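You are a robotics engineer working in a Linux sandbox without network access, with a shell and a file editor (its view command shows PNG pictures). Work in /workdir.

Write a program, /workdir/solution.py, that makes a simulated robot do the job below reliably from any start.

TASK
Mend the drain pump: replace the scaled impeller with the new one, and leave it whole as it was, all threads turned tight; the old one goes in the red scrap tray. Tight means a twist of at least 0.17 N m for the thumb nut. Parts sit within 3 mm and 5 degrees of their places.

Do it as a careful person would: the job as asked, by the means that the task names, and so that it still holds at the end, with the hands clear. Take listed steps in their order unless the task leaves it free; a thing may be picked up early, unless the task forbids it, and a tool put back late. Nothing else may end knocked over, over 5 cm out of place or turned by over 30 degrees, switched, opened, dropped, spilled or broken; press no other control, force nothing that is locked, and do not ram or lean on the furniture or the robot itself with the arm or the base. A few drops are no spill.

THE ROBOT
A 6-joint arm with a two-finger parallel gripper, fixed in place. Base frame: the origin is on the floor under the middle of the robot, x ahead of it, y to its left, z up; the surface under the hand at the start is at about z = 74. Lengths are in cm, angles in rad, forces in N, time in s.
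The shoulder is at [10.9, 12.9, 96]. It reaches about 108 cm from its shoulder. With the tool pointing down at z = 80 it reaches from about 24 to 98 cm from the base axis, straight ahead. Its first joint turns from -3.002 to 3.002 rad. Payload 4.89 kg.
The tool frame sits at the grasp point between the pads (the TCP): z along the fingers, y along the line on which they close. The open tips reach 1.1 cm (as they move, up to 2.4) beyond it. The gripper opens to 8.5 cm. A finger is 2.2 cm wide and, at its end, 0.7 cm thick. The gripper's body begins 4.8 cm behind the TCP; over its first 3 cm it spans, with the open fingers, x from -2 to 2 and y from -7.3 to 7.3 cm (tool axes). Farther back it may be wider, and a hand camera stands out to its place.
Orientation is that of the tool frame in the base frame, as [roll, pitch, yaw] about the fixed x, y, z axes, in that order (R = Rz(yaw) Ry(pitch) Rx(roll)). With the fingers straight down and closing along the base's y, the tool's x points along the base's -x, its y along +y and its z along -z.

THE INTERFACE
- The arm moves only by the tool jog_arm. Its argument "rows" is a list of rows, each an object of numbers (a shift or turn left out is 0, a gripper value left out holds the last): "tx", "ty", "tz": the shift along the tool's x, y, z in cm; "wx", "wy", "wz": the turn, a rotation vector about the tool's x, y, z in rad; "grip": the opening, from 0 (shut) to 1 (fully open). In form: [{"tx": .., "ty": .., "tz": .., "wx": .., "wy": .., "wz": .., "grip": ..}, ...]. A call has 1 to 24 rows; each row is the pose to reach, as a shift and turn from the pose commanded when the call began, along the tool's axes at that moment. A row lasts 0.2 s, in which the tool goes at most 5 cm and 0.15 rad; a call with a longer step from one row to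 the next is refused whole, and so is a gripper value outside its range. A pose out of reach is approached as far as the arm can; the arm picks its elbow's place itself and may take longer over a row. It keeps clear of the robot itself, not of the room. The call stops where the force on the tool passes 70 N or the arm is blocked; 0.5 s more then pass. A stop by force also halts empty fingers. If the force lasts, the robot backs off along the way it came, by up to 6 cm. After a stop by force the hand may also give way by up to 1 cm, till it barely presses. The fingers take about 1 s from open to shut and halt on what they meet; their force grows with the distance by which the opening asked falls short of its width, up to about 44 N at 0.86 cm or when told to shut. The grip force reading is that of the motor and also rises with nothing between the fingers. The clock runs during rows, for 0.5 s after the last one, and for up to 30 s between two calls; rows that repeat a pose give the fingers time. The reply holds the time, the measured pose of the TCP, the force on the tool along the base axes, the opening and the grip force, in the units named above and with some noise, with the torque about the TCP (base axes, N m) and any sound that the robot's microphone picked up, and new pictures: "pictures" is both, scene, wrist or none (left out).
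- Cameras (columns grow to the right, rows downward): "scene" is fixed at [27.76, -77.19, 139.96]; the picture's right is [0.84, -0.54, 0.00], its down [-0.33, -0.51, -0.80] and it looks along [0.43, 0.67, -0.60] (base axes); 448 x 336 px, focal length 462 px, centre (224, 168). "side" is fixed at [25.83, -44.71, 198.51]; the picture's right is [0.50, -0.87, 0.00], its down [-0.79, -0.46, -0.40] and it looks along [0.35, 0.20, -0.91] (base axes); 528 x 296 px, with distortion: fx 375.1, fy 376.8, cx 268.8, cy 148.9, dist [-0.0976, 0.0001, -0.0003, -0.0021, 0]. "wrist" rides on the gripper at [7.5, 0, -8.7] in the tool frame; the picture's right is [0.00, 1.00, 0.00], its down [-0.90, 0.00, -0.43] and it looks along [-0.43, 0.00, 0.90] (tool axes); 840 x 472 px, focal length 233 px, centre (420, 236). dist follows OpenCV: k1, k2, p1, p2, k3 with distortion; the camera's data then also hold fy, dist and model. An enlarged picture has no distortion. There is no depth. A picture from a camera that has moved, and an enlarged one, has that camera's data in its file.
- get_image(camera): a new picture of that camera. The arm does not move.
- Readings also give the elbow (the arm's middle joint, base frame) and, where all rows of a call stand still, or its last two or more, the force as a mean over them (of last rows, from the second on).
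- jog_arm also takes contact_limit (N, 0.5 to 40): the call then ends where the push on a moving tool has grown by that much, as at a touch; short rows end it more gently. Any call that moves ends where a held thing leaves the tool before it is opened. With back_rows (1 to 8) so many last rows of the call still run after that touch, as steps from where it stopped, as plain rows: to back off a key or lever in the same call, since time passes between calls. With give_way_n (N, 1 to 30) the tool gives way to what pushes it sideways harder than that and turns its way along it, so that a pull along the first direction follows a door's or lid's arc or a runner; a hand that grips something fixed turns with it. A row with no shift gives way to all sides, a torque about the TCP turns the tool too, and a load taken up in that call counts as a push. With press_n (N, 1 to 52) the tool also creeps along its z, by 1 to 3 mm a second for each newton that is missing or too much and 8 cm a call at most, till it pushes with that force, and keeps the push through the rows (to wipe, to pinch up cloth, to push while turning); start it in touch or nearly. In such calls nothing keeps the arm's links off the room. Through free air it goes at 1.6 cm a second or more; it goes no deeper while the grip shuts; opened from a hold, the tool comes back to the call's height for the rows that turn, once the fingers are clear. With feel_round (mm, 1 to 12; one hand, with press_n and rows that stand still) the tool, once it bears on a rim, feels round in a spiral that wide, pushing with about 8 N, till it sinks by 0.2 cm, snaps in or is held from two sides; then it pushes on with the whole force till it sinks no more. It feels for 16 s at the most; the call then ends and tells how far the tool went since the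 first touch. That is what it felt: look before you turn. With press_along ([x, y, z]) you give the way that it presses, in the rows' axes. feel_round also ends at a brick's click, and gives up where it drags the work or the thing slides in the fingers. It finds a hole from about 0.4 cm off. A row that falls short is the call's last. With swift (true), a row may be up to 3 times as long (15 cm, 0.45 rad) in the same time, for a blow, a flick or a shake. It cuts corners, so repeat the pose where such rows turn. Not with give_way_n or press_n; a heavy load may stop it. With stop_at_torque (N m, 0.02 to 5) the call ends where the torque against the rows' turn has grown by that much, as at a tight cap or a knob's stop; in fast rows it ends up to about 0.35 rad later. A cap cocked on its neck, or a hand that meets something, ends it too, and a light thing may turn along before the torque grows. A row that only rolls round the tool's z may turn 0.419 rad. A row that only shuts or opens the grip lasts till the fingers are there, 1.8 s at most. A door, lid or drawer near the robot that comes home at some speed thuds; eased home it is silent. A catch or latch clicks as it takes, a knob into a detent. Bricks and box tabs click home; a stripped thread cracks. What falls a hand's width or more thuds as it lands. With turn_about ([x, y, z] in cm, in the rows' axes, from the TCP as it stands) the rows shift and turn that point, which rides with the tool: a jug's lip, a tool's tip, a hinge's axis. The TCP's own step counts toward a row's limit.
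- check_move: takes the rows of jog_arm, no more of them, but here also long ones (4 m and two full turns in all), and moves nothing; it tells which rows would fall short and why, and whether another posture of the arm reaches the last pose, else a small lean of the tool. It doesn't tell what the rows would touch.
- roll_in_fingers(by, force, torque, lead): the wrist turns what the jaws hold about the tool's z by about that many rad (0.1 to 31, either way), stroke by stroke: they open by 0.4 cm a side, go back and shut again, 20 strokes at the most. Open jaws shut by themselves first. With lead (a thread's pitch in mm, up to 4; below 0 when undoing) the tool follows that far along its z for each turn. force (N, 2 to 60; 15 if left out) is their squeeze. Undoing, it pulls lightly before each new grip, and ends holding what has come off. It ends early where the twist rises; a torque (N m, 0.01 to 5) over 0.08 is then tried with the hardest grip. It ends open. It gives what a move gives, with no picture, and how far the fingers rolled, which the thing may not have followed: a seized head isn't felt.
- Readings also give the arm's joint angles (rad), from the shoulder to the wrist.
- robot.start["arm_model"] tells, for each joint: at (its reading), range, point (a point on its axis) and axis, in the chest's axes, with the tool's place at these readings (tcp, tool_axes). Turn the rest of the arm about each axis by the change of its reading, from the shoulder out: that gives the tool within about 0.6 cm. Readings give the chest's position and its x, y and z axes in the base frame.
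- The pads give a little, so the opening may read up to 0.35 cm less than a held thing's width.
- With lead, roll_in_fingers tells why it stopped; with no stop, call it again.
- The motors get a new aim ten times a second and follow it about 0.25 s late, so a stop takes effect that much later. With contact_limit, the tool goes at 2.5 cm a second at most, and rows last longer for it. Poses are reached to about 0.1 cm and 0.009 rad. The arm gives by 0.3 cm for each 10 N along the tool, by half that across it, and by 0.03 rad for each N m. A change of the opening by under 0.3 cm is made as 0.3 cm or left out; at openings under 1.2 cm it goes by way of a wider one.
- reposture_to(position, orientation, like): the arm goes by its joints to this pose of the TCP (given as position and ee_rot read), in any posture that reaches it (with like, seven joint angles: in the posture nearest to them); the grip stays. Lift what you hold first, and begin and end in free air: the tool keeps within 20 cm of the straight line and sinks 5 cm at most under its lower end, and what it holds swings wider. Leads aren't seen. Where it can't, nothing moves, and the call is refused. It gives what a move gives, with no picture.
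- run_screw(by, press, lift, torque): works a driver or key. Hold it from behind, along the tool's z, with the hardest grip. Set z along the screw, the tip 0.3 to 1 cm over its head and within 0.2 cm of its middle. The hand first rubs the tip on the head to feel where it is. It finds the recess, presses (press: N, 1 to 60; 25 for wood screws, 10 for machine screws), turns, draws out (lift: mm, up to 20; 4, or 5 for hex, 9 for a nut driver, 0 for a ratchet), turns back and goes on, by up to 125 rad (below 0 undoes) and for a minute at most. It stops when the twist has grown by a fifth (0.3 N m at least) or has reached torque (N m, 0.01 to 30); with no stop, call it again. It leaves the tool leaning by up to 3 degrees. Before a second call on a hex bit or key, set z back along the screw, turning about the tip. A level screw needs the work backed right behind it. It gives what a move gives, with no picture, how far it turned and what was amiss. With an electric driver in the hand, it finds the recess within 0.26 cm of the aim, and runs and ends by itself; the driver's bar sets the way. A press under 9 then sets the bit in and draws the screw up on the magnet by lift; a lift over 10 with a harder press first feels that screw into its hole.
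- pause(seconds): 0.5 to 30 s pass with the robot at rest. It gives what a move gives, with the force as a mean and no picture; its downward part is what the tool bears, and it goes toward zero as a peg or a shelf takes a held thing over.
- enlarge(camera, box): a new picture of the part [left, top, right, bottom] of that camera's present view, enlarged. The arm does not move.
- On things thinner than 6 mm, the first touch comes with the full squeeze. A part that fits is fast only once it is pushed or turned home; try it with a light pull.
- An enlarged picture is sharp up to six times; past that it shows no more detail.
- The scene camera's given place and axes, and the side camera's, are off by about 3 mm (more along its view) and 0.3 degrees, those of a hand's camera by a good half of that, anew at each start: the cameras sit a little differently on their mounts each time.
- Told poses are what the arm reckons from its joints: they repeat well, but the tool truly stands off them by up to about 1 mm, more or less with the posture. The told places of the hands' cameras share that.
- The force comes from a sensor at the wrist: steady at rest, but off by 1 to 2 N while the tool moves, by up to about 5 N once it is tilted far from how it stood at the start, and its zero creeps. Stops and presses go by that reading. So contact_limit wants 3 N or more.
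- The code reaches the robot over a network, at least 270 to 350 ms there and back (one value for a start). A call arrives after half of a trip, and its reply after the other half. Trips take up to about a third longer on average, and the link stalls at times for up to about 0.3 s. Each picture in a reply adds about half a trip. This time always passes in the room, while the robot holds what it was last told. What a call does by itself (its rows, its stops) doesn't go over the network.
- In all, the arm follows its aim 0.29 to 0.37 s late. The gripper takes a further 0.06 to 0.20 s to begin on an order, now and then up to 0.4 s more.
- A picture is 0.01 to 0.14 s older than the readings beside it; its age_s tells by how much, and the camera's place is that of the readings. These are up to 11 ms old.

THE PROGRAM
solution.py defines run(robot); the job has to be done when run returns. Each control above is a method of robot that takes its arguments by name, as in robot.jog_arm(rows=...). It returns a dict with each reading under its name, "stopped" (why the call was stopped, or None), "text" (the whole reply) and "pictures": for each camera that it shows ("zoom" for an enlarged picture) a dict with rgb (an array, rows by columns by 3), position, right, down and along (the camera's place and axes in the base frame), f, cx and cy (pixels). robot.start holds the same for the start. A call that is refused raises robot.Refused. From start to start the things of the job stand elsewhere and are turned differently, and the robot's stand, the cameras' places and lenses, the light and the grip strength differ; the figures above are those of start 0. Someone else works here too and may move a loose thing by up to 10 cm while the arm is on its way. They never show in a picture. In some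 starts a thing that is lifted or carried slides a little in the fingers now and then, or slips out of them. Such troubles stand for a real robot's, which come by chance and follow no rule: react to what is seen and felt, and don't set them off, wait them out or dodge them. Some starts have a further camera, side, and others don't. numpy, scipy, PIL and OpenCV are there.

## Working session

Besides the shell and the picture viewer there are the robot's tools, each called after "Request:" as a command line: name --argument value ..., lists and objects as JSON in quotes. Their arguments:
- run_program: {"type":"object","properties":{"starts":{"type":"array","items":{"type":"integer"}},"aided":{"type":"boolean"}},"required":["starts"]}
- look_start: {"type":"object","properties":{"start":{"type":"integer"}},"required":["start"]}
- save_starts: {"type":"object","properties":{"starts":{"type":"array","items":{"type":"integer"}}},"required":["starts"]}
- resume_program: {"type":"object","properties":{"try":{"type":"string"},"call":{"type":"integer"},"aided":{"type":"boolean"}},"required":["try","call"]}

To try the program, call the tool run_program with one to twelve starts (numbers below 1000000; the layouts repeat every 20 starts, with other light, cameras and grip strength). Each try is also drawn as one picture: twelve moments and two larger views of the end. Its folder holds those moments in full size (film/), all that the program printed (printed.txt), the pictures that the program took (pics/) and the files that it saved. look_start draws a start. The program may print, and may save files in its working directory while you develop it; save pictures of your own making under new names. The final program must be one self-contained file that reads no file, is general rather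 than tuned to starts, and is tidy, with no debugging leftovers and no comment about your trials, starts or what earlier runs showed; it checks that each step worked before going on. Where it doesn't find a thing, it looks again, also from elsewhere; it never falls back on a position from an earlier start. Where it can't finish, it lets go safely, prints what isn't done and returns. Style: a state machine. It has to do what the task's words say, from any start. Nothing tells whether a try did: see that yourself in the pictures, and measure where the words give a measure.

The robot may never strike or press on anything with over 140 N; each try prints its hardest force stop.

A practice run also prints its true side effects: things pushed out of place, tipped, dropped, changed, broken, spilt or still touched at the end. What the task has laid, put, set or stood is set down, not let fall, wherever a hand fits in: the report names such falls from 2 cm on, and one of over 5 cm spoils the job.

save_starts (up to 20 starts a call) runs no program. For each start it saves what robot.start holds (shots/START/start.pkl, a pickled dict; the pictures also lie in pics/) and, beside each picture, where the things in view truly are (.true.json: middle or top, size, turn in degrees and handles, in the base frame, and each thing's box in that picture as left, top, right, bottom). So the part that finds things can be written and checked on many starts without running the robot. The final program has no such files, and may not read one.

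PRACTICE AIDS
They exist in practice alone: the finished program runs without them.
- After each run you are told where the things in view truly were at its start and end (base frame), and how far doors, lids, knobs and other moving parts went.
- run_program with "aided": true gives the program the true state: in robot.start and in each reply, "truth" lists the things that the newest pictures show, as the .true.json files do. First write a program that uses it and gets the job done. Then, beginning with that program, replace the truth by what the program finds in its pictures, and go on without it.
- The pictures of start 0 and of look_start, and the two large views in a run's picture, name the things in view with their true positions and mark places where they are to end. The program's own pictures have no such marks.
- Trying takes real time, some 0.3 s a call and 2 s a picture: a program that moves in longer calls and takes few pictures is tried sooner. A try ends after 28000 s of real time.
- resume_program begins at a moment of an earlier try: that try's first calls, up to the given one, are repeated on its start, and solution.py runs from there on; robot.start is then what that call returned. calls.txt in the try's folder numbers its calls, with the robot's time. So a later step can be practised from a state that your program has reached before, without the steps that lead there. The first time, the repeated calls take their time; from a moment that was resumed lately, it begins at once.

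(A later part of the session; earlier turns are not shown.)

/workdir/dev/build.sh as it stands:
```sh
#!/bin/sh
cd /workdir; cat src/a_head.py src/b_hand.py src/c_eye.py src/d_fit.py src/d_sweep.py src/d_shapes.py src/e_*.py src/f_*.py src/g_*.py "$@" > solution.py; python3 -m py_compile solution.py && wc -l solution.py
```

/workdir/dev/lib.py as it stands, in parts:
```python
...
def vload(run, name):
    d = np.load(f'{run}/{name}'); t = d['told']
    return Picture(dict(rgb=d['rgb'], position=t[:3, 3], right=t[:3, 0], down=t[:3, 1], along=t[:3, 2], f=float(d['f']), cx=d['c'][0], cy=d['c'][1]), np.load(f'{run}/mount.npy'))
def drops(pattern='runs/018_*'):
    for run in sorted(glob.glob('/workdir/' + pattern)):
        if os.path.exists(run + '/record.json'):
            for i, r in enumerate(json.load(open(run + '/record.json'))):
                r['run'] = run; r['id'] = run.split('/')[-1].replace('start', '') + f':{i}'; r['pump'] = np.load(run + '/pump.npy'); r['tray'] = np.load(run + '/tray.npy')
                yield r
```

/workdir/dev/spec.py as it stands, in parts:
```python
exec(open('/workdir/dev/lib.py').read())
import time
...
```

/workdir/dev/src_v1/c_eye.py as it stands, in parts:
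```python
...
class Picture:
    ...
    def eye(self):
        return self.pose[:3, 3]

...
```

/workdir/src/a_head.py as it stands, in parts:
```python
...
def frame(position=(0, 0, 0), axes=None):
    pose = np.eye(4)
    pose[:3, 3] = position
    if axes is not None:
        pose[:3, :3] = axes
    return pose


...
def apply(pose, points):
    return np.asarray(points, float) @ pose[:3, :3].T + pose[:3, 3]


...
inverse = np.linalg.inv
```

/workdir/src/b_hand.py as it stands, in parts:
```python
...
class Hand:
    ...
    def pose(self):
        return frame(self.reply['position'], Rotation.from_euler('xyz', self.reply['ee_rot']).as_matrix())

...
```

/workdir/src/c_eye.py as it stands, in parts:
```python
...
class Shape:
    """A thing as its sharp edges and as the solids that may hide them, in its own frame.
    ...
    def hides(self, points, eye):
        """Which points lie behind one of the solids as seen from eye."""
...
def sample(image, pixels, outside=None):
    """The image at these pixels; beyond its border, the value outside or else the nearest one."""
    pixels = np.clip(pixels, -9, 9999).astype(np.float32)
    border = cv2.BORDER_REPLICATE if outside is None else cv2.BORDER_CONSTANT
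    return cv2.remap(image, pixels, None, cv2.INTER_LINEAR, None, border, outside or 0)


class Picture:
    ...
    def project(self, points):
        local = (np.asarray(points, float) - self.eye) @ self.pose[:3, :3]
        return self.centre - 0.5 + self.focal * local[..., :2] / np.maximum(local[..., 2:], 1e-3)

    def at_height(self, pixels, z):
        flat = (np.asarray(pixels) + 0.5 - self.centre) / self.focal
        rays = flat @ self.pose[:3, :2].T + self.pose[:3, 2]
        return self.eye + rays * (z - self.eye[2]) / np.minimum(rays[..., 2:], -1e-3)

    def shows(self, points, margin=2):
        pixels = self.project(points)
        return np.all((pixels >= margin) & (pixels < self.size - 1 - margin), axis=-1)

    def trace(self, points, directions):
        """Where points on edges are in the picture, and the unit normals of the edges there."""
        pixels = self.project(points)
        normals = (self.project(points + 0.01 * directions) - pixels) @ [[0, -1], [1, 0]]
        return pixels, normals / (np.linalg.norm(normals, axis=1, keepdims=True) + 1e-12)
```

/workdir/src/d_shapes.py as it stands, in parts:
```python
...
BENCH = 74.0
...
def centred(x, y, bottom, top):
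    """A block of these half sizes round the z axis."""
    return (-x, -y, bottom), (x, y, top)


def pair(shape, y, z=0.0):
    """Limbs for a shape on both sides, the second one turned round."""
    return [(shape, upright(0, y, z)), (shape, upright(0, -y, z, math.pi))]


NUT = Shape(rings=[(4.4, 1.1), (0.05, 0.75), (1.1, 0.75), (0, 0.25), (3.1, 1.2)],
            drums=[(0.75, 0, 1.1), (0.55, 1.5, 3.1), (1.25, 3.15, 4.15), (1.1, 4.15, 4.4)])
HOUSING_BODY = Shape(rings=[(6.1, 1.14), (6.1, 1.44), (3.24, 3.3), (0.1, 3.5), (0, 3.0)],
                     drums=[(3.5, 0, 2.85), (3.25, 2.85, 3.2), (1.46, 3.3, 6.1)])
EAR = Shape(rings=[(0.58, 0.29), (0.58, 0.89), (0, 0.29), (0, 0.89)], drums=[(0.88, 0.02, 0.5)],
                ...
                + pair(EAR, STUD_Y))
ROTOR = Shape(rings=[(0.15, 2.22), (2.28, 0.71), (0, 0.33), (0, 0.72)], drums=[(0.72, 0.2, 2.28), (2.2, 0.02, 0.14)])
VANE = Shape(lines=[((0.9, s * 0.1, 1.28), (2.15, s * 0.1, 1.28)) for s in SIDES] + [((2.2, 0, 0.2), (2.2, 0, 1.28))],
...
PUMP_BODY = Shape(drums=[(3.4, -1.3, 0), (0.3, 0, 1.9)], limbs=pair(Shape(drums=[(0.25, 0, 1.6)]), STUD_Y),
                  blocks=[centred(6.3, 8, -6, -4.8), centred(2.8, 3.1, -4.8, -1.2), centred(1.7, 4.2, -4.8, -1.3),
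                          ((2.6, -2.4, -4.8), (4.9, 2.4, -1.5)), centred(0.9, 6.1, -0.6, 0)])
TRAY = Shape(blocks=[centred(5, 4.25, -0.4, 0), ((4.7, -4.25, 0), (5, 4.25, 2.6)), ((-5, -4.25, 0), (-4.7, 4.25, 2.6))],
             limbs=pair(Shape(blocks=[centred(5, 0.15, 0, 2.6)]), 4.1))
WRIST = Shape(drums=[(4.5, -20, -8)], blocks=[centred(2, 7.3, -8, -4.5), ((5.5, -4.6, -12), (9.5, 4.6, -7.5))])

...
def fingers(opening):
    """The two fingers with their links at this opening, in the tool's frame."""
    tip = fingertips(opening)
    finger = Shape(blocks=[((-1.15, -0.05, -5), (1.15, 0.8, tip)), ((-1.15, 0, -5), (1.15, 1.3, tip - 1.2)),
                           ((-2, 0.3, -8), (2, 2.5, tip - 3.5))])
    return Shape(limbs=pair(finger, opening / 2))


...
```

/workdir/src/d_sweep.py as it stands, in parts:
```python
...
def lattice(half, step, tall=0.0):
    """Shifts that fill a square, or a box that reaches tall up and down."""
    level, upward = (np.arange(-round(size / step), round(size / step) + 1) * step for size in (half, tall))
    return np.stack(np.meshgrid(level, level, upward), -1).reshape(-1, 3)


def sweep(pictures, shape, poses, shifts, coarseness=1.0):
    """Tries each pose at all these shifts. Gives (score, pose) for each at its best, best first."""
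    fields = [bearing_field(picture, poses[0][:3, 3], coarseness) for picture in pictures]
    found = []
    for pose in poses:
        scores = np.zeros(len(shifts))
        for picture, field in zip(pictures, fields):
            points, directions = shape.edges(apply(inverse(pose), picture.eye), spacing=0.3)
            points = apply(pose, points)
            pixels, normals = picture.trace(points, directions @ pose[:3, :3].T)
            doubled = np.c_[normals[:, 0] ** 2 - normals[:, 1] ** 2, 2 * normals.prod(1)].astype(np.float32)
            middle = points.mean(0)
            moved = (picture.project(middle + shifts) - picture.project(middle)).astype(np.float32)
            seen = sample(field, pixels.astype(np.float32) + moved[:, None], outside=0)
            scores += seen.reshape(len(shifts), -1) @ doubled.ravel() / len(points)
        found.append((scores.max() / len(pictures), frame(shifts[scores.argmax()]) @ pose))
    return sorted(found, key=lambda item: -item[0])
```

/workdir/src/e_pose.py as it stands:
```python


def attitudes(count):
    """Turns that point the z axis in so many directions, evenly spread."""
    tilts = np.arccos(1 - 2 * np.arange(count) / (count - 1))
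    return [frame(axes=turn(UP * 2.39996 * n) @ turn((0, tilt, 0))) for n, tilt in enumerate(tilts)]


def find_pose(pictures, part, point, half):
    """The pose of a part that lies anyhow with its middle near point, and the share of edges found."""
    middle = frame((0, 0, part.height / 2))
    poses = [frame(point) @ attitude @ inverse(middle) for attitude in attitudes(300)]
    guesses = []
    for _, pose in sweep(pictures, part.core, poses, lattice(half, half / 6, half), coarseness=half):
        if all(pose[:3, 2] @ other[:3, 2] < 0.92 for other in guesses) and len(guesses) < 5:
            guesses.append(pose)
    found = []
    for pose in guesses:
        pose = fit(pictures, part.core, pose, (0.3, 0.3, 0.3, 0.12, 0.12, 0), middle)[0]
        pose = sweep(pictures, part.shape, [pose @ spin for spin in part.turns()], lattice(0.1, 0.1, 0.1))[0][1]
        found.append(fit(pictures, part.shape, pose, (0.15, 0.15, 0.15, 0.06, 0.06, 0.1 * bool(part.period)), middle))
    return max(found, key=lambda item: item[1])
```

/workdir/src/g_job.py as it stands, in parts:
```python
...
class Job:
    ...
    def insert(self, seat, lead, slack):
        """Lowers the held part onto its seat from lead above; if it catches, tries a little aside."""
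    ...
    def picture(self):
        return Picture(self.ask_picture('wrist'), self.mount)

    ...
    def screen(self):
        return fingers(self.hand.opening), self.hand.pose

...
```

View /tmp/m.png

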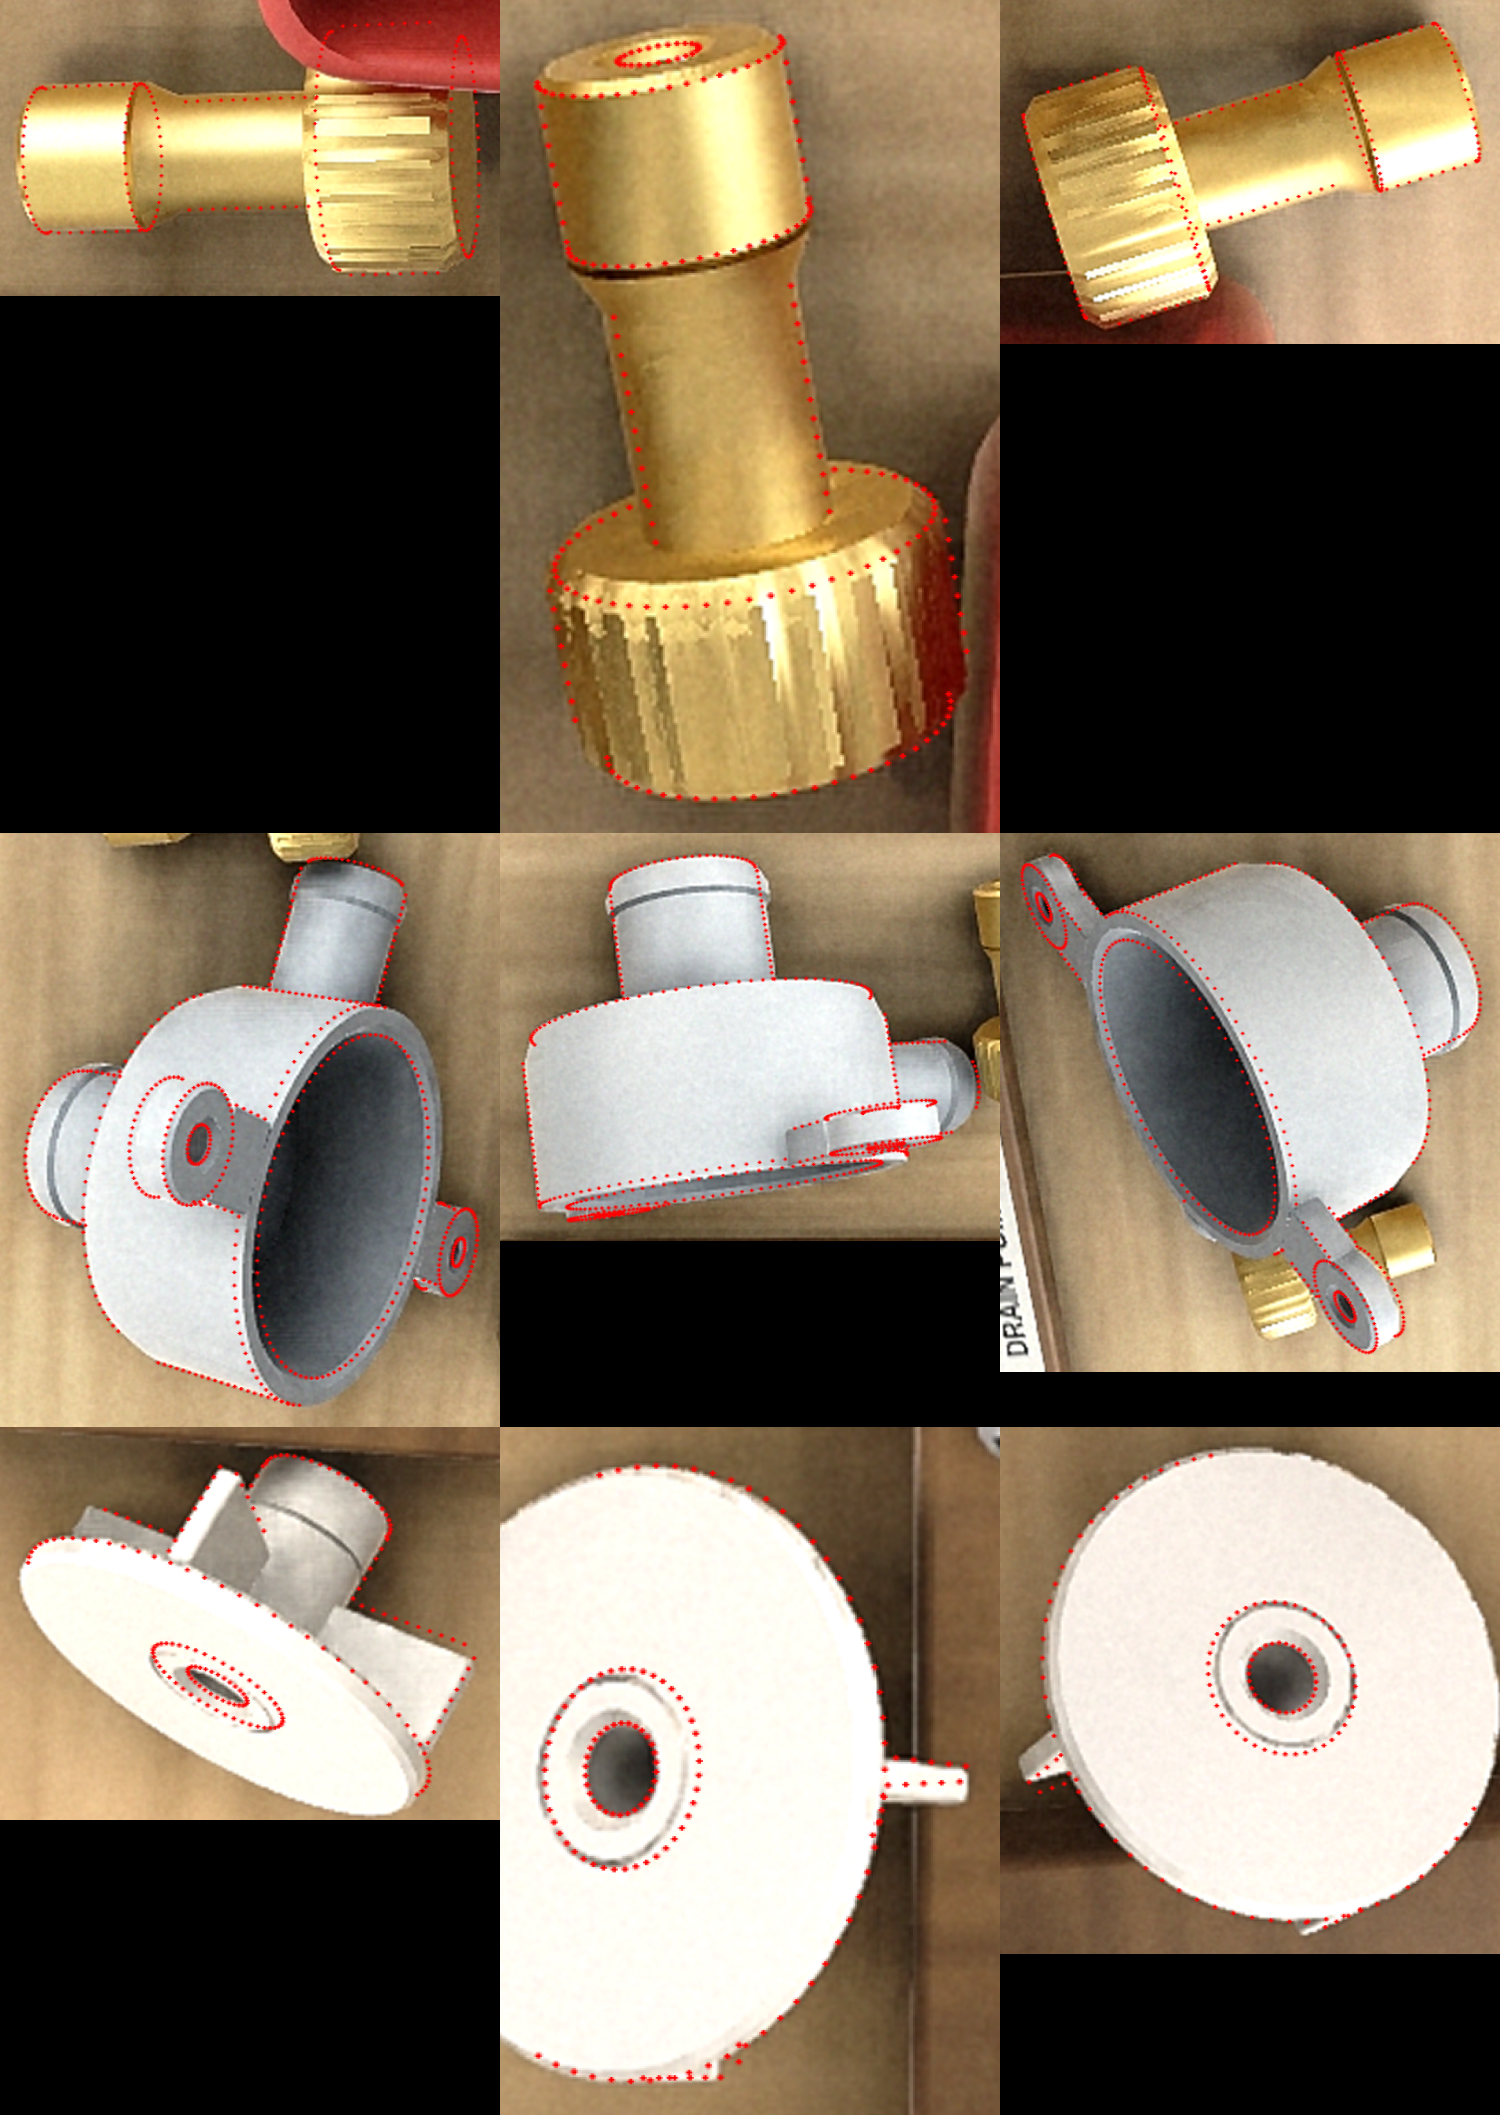

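```bash
cd /workdir; python3 - <<'E'
def sub(old, new, path='src/d_shapes.py'):
    s=open(path).read(); assert old in s, (path, old); open(path,'w').write(s.replace(old,new,1))
sub("(0, 0.25), (3.1, 1.2)],\n            drums=[(0.75, 0, 1.1), (0.55, 1.5, 3.1),","(0, 0.25), (3.0, 1.1)],\n            drums=[(0.75, 0.05, 1.1), (0.55, 1.5, 3.1),")
sub("drums=[(3.5, 0, 2.85)","drums=[(3.5, 0.1, 2.85)")
sub("(0, 0.33), (0, 0.72)], drums=[(0.72, 0.2, 2.28), (2.2, 0.02, 0.14)])","(0, 0.33), (0, 0.68)], drums=[(0.72, 0.2, 2.28), (2.0, 0.02, 0.14)])")
E
python3 /tmp/t.py all
```

```text
018_0:0 thumb n q=0.78 err=[-0.01 -0.04 -0.03] tilt=0/0 low=81.12 t=4.0
018_0:1 thumb n q=0.67 err=[ 0.   -0.06 -0.06] tilt=81/81 low=73.96 t=4.1
018_0:2 housing q=0.61 err=[-0.01 -0.04 -0.01] tilt=124/124 low=74.01 t=8.5
018_0:3 scaled  q=0.62 err=[-0.02 -0.13 -0.09] tilt=134/133 low=73.94 t=3.5
018_0:4 new imp q=0.80 err=[-0.05 -0.05  0.03] tilt=0/0 low=74.05 t=3.5
018_12:0 thumb n q=0.84 err=[0.01 0.09 0.03] tilt=0/0 low=75.28 t=4.0
018_12:1 thumb n q=0.73 err=[-0.05  0.1  -0.02] tilt=80/80 low=73.98 t=4.1
018_12:2 housing q=0.76 err=[0.05 0.14 0.03] tilt=0/0 low=79.96 t=8.6
018_14:0 thumb n q=0.63 err=[ 0.04 -0.05  0.02] tilt=104/103 low=74.04 t=4.2
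018_14:1 thumb n q=0.82 err=[ 0.09 -0.06  0.02] tilt=0/0 low=75.27 t=3.8
018_14:2 housing q=0.66 err=[ 0.02 -0.13 -0.02] tilt=124/124 low=73.95 t=8.7
018_14:3 scaled  q=0.59 err=[ 0.08 -0.09 -0.01] tilt=41/41 low=75.17 t=3.4
018_14:4 new imp q=0.69 err=[ 0.05 -0.08 -0.02] tilt=135/133 low=74.01 t=3.4
018_16:0 thumb n q=0.70 err=[ 0.02  0.01 -0.01] tilt=104/104 low=74.00 t=4.1
018_16:1 thumb n q=0.72 err=[ 0.08  0.12 -0.04] tilt=80/80 low=73.97 t=4.4
018_16:2 housing q=0.65 err=[ 0.07  0.11 -0.03] tilt=124/124 low=73.97 t=8.9
018_16:3 scaled  q=0.62 err=[ 0.05  0.05 -0.12] tilt=133/133 low=73.89 t=3.8
018_16:4 new imp q=0.81 err=[ 0.03  0.08 -0.01] tilt=0/0 low=74.00 t=3.9
018_3:0 thumb n q=0.69 err=[-0.05 -0.1  -0.08] tilt=81/81 low=73.94 t=4.1
018_3:1 thumb n q=0.83 err=[-0.08 -0.09 -0.04] tilt=0/0 low=75.21 t=3.7
018_3:2 housing q=0.68 err=[-0.07 -0.1  -0.08] tilt=124/124 low=73.90 t=8.3
018_3:3 scaled  q=0.70 err=[-0.07 -0.04 -0.04] tilt=21/22 low=73.96 t=3.4
018_3:4 new imp q=0.71 err=[-0.05 -0.07 -0.11] tilt=135/133 low=73.92 t=3.3
018_5:0 thumb n q=0.72 err=[-0.04 -0.14 -0.05] tilt=81/81 low=73.96 t=3.9
018_5:1 thumb n q=0.59 err=[-0.07 -0.15 -0.08] tilt=81/80 low=73.93 t=3.7
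018_5:2 housing q=0.64 err=[-0.03 -0.1  -0.08] tilt=123/124 low=73.98 t=8.3
018_5:3 scaled  q=0.68 err=[ 0.   -0.18 -0.01] tilt=8/9 low=81.31 t=3.2
018_9:0 thumb n q=0.82 err=[-0.04 -0.1  -0.04] tilt=0/0 low=75.21 t=3.6
018_9:1 thumb n q=0.73 err=[-0.06 -0.07 -0.09] tilt=80/80 low=73.93 t=3.8
018_9:2 housing q=0.67 err=[-0.03 -0.03 -0.08] tilt=91/91 low=73.90 t=8.4
018_9:3 scaled  q=0.63 err=[ 0.06 -0.08 -0.12] tilt=135/133 low=73.91 t=3.4
018_9:4 new imp q=0.74 err=[-0.01 -0.02  0.  ] tilt=0/0 low=80.41 t=3.2
```

```bash
cd /workdir; python3 - <<'E'
def sub(old, new, path):
    s=open(path).read(); assert old in s, (path, old); open(path,'w').write(s.replace(old,new,1))
sub('''            middle = points.mean(0)
            moved = (picture.project(middle + shifts) - picture.project(middle)).astype(np.float32)
            seen = sample(field, pixels.astype(np.float32) + moved[:, None], outside=0)
            scores += seen.reshape(len(shifts), -1) @ doubled.ravel() / len(points)
''','''            x, y, z = (np.add.outer(*pair, dtype=np.float32) for pair in
                       zip((shifts @ picture.pose[:3, :3]).T, apply(inverse(picture.pose), points).T))
            pixels = np.dstack([x / z, y / z]) * np.float32(picture.focal) + np.float32(picture.centre - 0.5)
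            scores += sample(field, pixels, outside=0).reshape(len(shifts), -1) @ doubled.ravel() / len(points)
''','src/d_sweep.py')
sub("            pixels, normals = picture.trace(points, directions @ pose[:3, :3].T)","            _, normals = picture.trace(points, directions @ pose[:3, :3].T)",'src/d_sweep.py')
sub("(np.add.outer(*pair, dtype=np.float32) for pair in","(np.add.outer(*both, dtype=np.float32) for both in",'src/d_sweep.py')
sub("WRIST = Shape(drums=[(4.5, -20, -8)], blocks=[centred(2, 7.3, -8, -4.5), ((5.5","WRIST = Shape(drums=[(4.5, -20, -8)], blocks=[((5.5",'src/d_shapes.py')
sub("    return Shape(limbs=pair(finger, opening / 2))","    return Shape(blocks=[centred(2, 7.3, -8, -4.5)], limbs=pair(finger, opening / 2))",'src/d_shapes.py')
E
cat >> src/e_pose.py <<'E'


def changed_places(before, after, points, size):
    """Those of the points where a thing of this size has come or gone between two sets of like views."""
    votes = np.ones(points.shape[:2])
    for old, new in zip(before, after):
        bench = new.at_height(np.dstack(np.meshgrid(*map(np.arange, new.size))), BENCH + 1)
        change = new.fine - sample(old.fine, old.project(bench))
        change = np.linalg.norm((change - np.median(change, axis=(0, 1))) * (1, 2.5, 2.5), axis=2)
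        change = cv2.morphologyEx(np.float32(change / 0.4).clip(0, 1), cv2.MORPH_OPEN, np.ones((5, 5)))
        near, far = (cv2.GaussianBlur(change, (0, 0), blur * size * new.focal / (new.eye[2] - BENCH)) for blur in (1, 3))
        seen = new.shows(points) & ~new.screen.hides(points.reshape(-1, 3), new.eye).reshape(votes.shape)
        votes *= np.where(seen, sample(near - far, new.project(points)).clip(0.02), 0.1)
    votes, points = votes.ravel() ** (1 / len(after)), points.reshape(-1, 3)
    votes *= 1 - 0.02 * (points[:, 2] - BENCH)
    places = []
    while votes.max() > 0.11 and len(places) < 4:
        places.append(points[votes.argmax()])
        _dbg.append(round(float(votes.max()), 2))
        votes[np.linalg.norm(points - places[-1], axis=1) < 4 * size] = 0
    return places
_dbg=[]
E
cat > /tmp/t2.py <<'E'
import sys,time; sys.path.insert(0,'/workdir/dev')
import lib
from lib import *
CAM=frame((7.5,0,-8.7),np.array([[0,1,0],[-0.9,0,-0.43],[-0.43,0,0.9]]).T)
for r in drops():
    if not r['truth']: continue
    A,B=([vload(r['run'],n) for n in r[k]] for k in ('before','after'))
    for p in B: p.screen=Shape(limbs=[(PUMP_BODY,r['pump']),(TRAY,r['tray']),(fingers(8.5),p.told@inverse(CAM))])
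    pts=apply(r['pump']@frame((-7,0,-0.3)),lattice(27,0.6,4.8)).reshape(91,-1,3)
    c=np.array(r['truth']['centre']); t=time.time(); lib._dbg.clear()
    P=changed_places(A,B,pts,1.8 if r['part']=='housing' else 0.8)
    d=[np.linalg.norm(p-c) for p in P]
    print(r['id'],r['part'][:7],list(zip(lib._dbg,np.round(d,1).tolist())), np.round(P[np.argmin(d)]-c,1) if P else '',f'{time.time()-t:.1f}',flush=True)
E
python3 /tmp/t2.py
```

```text
018_0:0 thumb n [(0.16, 1.9), (0.12, 9.1)] [-0.4 -0.3 -1.8] 1.3
018_0:1 thumb n [(0.45, 1.0), (0.41, 10.8), (0.35, 3.0), (0.33, 2.9)] [-0.2 -1.  -0.2] 1.2
018_0:2 housing [(0.45, 14.3), (0.42, 2.5), (0.35, 5.5), (0.31, 5.6)] [ 0.9 -1.8 -1.5] 1.3
018_0:3 scaled  [(0.38, 18.7), (0.34, 20.9), (0.26, 0.5), (0.23, 3.3)] [-0.  -0.3 -0.4] 1.2
018_0:4 new imp [(0.48, 5.6), (0.29, 1.9), (0.26, 7.1), (0.23, 3.7)] [-0.5  1.9 -0.3] 1.2
018_12:0 thumb n [(0.52, 0.6), (0.45, 8.5), (0.27, 4.2), (0.24, 6.7)] [-0.1  0.3  0.5] 1.2
018_12:1 thumb n [(0.42, 0.7), (0.39, 9.1), (0.37, 2.7), (0.2, 5.6)] [ 0.3 -0.6 -0.2] 1.2
018_12:2 housing []  1.3
018_14:0 thumb n [(0.49, 1.2), (0.46, 10.8), (0.39, 2.2), (0.36, 2.9)] [-0.9  0.3 -0.8] 1.2
018_14:1 thumb n [(0.49, 0.6), (0.44, 8.3), (0.3, 3.1), (0.28, 4.1)] [ 0.2 -0.2  0.5] 1.2
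018_14:2 housing [(0.45, 13.1), (0.44, 1.8), (0.29, 5.5), (0.24, 6.5)] [-1.   0.4 -1.5] 1.3
018_14:3 scaled  [(0.4, 8.0), (0.34, 8.6), (0.32, 1.5), (0.29, 2.9)] [ 0.6 -0.9  1. ] 1.2
018_14:4 new imp [(0.26, 1.6), (0.24, 1.7), (0.23, 4.2), (0.18, 2.5)] [0.9 1.1 0.8] 1.2
018_16:0 thumb n [(0.49, 1.2), (0.45, 10.3), (0.36, 2.3), (0.23, 2.7)] [-0.9 -0.1 -0.8] 1.2
018_16:1 thumb n [(0.44, 28.8), (0.32, 28.7), (0.25, 3.2), (0.19, 6.1)] [ 1.4 -2.7  1. ] 1.2
018_16:2 housing [(0.5, 18.0), (0.46, 1.9), (0.23, 6.5), (0.14, 20.2)] [ 0.6  1.  -1.5] 1.3
018_16:3 scaled  [(0.42, 2.1), (0.39, 17.1), (0.37, 1.8), (0.31, 17.6)] [-1.  -0.3  1.4] 1.2
018_16:4 new imp [(0.45, 1.3), (0.41, 3.2), (0.33, 3.4), (0.25, 3.7)] [ 1.2  0.3 -0.3] 1.2
018_3:0 thumb n [(0.46, 24.9), (0.25, 1.3), (0.23, 2.0), (0.17, 25.4)] [-1.3 -0.4 -0.2] 1.2
018_3:1 thumb n [(0.46, 0.2), (0.42, 7.8), (0.32, 3.5), (0.23, 5.8)] [-0.   0.2 -0.1] 1.2
018_3:2 housing [(0.48, 15.8), (0.46, 1.7), (0.3, 5.8), (0.13, 20.1)] [-0.7 -0.  -1.5] 1.3
018_3:3 scaled  [(0.45, 1.0), (0.4, 2.6), (0.38, 10.6), (0.28, 12.6)] [ 0.2  0.2 -1. ] 1.2
018_3:4 new imp [(0.46, 1.0), (0.31, 9.3), (0.3, 2.4), (0.28, 7.4)] [-0.4  0.5  0.8] 1.3
018_5:0 thumb n [(0.45, 13.0), (0.29, 0.6), (0.25, 3.0), (0.16, 12.1)] [ 0.6  0.1 -0.2] 1.2
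018_5:1 thumb n [(0.4, 9.8), (0.39, 5.8), (0.35, 3.1), (0.32, 1.1)] [-0.2 -0.5  1. ] 1.2
018_5:2 housing [(0.49, 14.3), (0.44, 1.9), (0.3, 5.7), (0.15, 6.6)] [-0.7  0.6 -1.6] 1.3
018_5:3 scaled  [(0.26, 1.7), (0.22, 3.0), (0.2, 1.9), (0.15, 3.3)] [ 1.6 -0.2 -0.7] 1.2
018_9:0 thumb n [(0.47, 0.7), (0.43, 7.3), (0.29, 3.6), (0.21, 4.8)] [ 0.2 -0.4  0.5] 1.2
018_9:1 thumb n [(0.49, 0.9), (0.46, 14.7), (0.37, 3.5), (0.24, 2.7)] [ 0.9  0.3 -0.2] 1.2
018_9:2 housing [(0.49, 19.5), (0.39, 2.4), (0.31, 9.8), (0.25, 5.6)] [ 2.4 -0.5  0. ] 1.4
018_9:3 scaled  [(0.49, 0.5), (0.4, 14.3), (0.4, 2.9), (0.3, 16.6)] [ 0.2 -0.2 -0.4] 1.2
018_9:4 new imp [(0.43, 1.5), (0.35, 2.0), (0.32, 13.2), (0.28, 10.2)] [ 0.7  0.2 -1.3] 1.2
```

```bash
cd /workdir && ls -la . src dev && wc -l src/*.py && cat dev/build.sh && cat src/a_head.py src/b_hand.py
```

```text
.:
total 96
drwxr-xr-x  9 agent agent  4096 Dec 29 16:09 .
drwxr-xr-x 22 root  root   4096 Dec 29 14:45 ..
drwxr-xr-x  2 agent agent  4096 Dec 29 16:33 __pycache__
drwxr-xr-x  3 agent agent  4096 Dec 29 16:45 dev
drwxr-xr-x  2 agent agent  4096 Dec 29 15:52 pics
drwxr-xr-x 40 agent agent  4096 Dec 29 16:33 runs
drwxr-xr-x 22 agent agent  4096 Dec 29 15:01 shots
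-rw-r--r--  1 agent agent 59387 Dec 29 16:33 solution.py
drwxr-xr-x  2 agent agent  4096 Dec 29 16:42 src
drwxr-xr-x  3 agent agent  4096 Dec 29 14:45 start0

dev:
total 96
drwxr-xr-x 3 agent agent 4096 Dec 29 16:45 .
drwxr-xr-x 9 agent agent 4096 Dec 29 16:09 ..
-rw-r--r-- 1 agent agent 4346 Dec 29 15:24 base.py
-rwxr-xr-x 1 agent agent  220 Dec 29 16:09 build.sh
-rw-r--r-- 1 agent agent 2070 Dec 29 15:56 collect1.py
-rw-r--r-- 1 agent agent 1470 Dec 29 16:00 collect2.py
-rw-r--r-- 1 agent agent 3335 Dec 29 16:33 drop1.py
-rw-r--r-- 1 agent agent 2207 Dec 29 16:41 lib.py
-rw-r--r-- 1 agent agent  552 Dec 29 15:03 mont.py
-rw-r--r-- 1 agent agent  256 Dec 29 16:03 mount0.npy
-rw-r--r-- 1 agent agent  256 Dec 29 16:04 mount1.npy
-rw-r--r-- 1 agent agent  256 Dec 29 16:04 mount11.npy
-rw-r--r-- 1 agent agent  256 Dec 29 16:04 mount2.npy
-rw-r--r-- 1 agent agent  256 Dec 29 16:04 mount3.npy
-rw-r--r-- 1 agent agent  256 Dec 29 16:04 mount5.npy
-rw-r--r-- 1 agent agent  256 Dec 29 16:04 mount6.npy
-rw-r--r-- 1 agent agent 1357 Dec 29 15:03 ov.py
-rw-r--r-- 1 agent agent 9285 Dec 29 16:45 poses.json
-rw-r--r-- 1 agent agent 4034 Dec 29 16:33 shim.py
-rw-r--r-- 1 agent agent 2030 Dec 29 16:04 spec.py
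drwxr-xr-x 2 agent agent 4096 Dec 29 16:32 src_v1

src:
total 80
drwxr-xr-x 2 agent agent  4096 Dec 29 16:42 .
drwxr-xr-x 9 agent agent  4096 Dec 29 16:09 ..
-rw-r--r-- 1 agent agent  1767 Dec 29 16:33 a_head.py
-rw-r--r-- 1 agent agent  6006 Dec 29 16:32 b_hand.py
-rw-r--r-- 1 agent agent  6939 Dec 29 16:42 c_eye.py
-rw-r--r-- 1 agent agent  3400 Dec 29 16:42 d_fit.py
-rw-r--r-- 1 agent agent  4006 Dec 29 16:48 d_shapes.py
-rw-r--r-- 1 agent agent  2159 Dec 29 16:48 d_sweep.py
-rw-r--r-- 1 agent agent  1156 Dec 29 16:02 e_calib.py
-rw-r--r-- 1 agent agent  2496 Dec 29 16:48 e_pose.py
-rw-r--r-- 1 agent agent  2056 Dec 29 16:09 f_plan.py
-rw-r--r-- 1 agent agent 25545 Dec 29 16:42 g_job.py
   72 src/a_head.py
  135 src/b_hand.py
  127 src/c_eye.py
   61 src/d_fit.py
   76 src/d_shapes.py
   35 src/d_sweep.py
   25 src/e_calib.py
   44 src/e_pose.py
   37 src/f_plan.py
  528 src/g_job.py
 1140 total
#!/bin/sh
cd /workdir; cat src/a_head.py src/b_hand.py src/c_eye.py src/d_fit.py src/d_sweep.py src/d_shapes.py src/e_*.py src/f_*.py src/g_*.py "$@" > solution.py; python3 -m py_compile solution.py && wc -l solution.py
"""Replaces the drain pump's impeller.  Lengths are in cm, angles in rad, forces in N."""
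import math

import cv2
import numpy as np
from scipy.optimize import least_squares
from scipy.spatial import cKDTree
from scipy.spatial.transform import Rotation

UP = np.array([0.0, 0.0, 1.0])


# ---------------------------------------------------------------------------- geometry

def wrap(angle, period=2 * math.pi):
    return (angle + period / 2) % period - period / 2


def turn(vector):
    return Rotation.from_rotvec(vector).as_matrix()


def frame(position=(0, 0, 0), axes=None):
    pose = np.eye(4)
    pose[:3, 3] = position
    if axes is not None:
        pose[:3, :3] = axes
    return pose


def upright(x, y, z, yaw=0.0):
    return frame((x, y, z), turn(UP * yaw))


def downward(x, y, z, yaw=0.0):
    """A tool pose with the fingers straight down; the camera is behind as seen along yaw."""
    return upright(x, y, z, yaw) @ np.diag([-1.0, 1.0, -1.0, 1.0])


def raised(pose, by):
    return frame(UP * by) @ pose


def apply(pose, points):
    return np.asarray(points, float) @ pose[:3, :3].T + pose[:3, 3]


def yaw_of(pose):
    """The heading of a thing or of the tool, taken from its level y axis."""
    return math.atan2(-pose[0, 1], pose[1, 1])


def tilt_of(pose):
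    """How far the z axis is from straight up."""
    return math.acos(max(-1.0, min(1.0, pose[2, 2])))


def gap(a, b):
    """The distance of two points as seen from above."""
    return math.hypot(a[0] - b[0], a[1] - b[1])


def angle_of(pose):
    return Rotation.from_matrix(pose[:3, :3]).as_rotvec()


def nudge(step):
    """The pose change for a shift and a rotation vector, given as six numbers."""
    return frame(step[:3], turn(step[3:]))


inverse = np.linalg.inv


# ---------------------------------------------------------------------------- the hand

class Hand:
    """Moves the arm to poses in the base frame, and keeps track of the pose commanded."""

    GIVE = np.array([0.015, 0.015, 0.03])   # cm for each N, along the tool's axes
    ROLL_LIMIT = 2.9
    FULL_OPENING = 8.5

    def __init__(self, robot):
        self.robot = robot
        self.reply = robot.start
        self.aim = self.pose
        self.zero = np.array(self.reply['contact_force'], float)
        chest = frame(self.reply['chest position'], np.array(self.reply['chest axes'], float).T)
        self.shoulder = apply(chest, self.reply['arm_model']['point'][0])

    @property
    def pose(self):
        return frame(self.reply['position'], Rotation.from_euler('xyz', self.reply['ee_rot']).as_matrix())

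    @property
    def position(self):
        return np.array(self.reply['position'], float)

    @property
    def force(self):
        return np.array(self.reply.get('mean force') or self.reply['contact_force'], float) - self.zero

    @property
    def opening(self):
        return self.reply['opening']

    @property
    def wrist(self):
        return self.reply['joint angles'][-1]

    def jog(self, steps, grips=None, **options):
        """One call: each step is a shift and a turn in the tool's axes. Tells why it was stopped."""
        rows = [dict(zip(('tx', 'ty', 'tz', 'wx', 'wy', 'wz'), map(float, step))) for step in steps]
        for row, width in zip(rows, grips or ()):
            if width is not None:
                row['grip'] = min(1.0, width / self.FULL_OPENING)
        self.reply = self.robot.jog_arm(rows=rows, **options)
        self.aim = self.aim @ nudge(np.asarray(steps[-1], float))
        stopped = self.reply['stopped'] or ('out of reach' if 'out of reach' in self.reply['text'] else None)
        if stopped or 'press_n' in options or np.linalg.norm(self.aim[:3, 3] - self.position) > 1.0:
            self.resync()
        return stopped

    def resync(self):
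        """Takes the pose commanded from the pose measured and from what presses on the tool."""
        self.aim = self.pose
        if 'is now the measured one' not in self.reply['text']:
            self.aim = self.aim @ frame(-self.GIVE * (self.force @ self.aim[:3, :3]))

    def follow(self, poses, width=None, **options):
        while poses:
            steps = []
            for pose in poses[:24]:
                step = inverse(self.aim) @ pose
                if steps and np.linalg.norm(angle_of(step)) > 2.9:
                    break
                steps.append(np.r_[step[:3, 3], angle_of(step)])
            poses = poses[len(steps):]
            stopped = self.jog(steps, [width] * len(steps), **options)
            if stopped:
                return stopped
        return None

    def wrist_at(self, goal):
        """The wrist's angle at goal, between -pi and pi."""
        bearings = [math.atan2(*(pose[:3, 3] - self.shoulder)[1::-1]) for pose in (self.aim, goal)]
        return wrap(self.wrist + bearings[1] - bearings[0] + yaw_of(self.aim) - yaw_of(goal))

    def line(self, start, goal, stride):
        """Poses on the straight way to goal; the tool turns the way round that the wrist allows."""
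        swing = wrap(yaw_of(goal) - yaw_of(start))
        if abs(swing) > 0.05:
            swing += 2 * math.pi * round((self.wrist - swing - self.wrist_at(goal)) / (2 * math.pi))
        lean = angle_of(inverse(frame(axes=turn(UP * swing)) @ start) @ goal)
        shift = goal[:3, 3] - start[:3, 3]
        count = max(1, math.ceil(np.linalg.norm(shift) / stride),
                    math.ceil((abs(swing) + np.linalg.norm(lean)) / 0.14))
        return [frame(start[:3, 3] + s * shift, turn(UP * s * swing) @ start[:3, :3] @ turn(s * lean))
                for s in np.arange(1, count + 1) / count]

    def move(self, goal, stride=4.0, width=None, **options):
        """Goes to goal in a straight line, by stride cm a row."""
        return self.follow(self.line(self.aim, goal, stride), width, **options)

    def hop(self, goal, height, stride=4.0, width=None):
        """Goes to goal by way of this height at least: straight up, across and straight down."""
        height = max(height, goal[2, 3])
        start = raised(self.aim, max(0.0, height - self.aim[2, 3]))
        end = raised(goal, height - goal[2, 3])
        if height > self.aim[2, 3] + 0.3:
            stopped = self.follow(self.line(self.aim, start, stride))
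            if stopped:
                return stopped
        poses = self.line(self.aim, end, stride)
        if height > goal[2, 3]:
            poses += [end] + self.line(end, goal, min(stride, 2.5))
        return self.follow(poses, width)

    def settle(self, goal, width=None, tolerance=0.03):
        """Goes to goal in free air, and trims the aim till the measured pose is there."""
        for _ in range(4):
            stopped = self.move(goal, width=width)
            if stopped:
                return stopped
            off = inverse(self.aim) @ self.pose
            self.aim = self.aim @ nudge(0.6 * np.r_[off[:3, 3], angle_of(off)])
            if gap(self.position, goal[:3, 3]) < tolerance and np.linalg.norm(angle_of(off)) < 0.005:
                break
        return None

    def roll(self, angle, width=None, advance=0.0, rate=0.41, **options):
        """Sets the opening, if one is given, then advances along the tool's z and rolls about it."""
        count = max(1, math.ceil(abs(angle) / rate))
        steps = [np.zeros(6)] if width is not None else []
        if advance:
            steps.append((0, 0, advance, 0, 0, 0))
        steps += [(0, 0, advance, 0, 0, angle * (i + 1) / count) for i in range(count)]
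        return self.jog(steps, [width], **options)

    def grip(self, width):
        return self.jog([np.zeros(6)], [width])

    def feel(self):
        """The force on the tool, as a mean at rest."""
        self.jog([np.zeros(6)] * 3)
        return self.force
```

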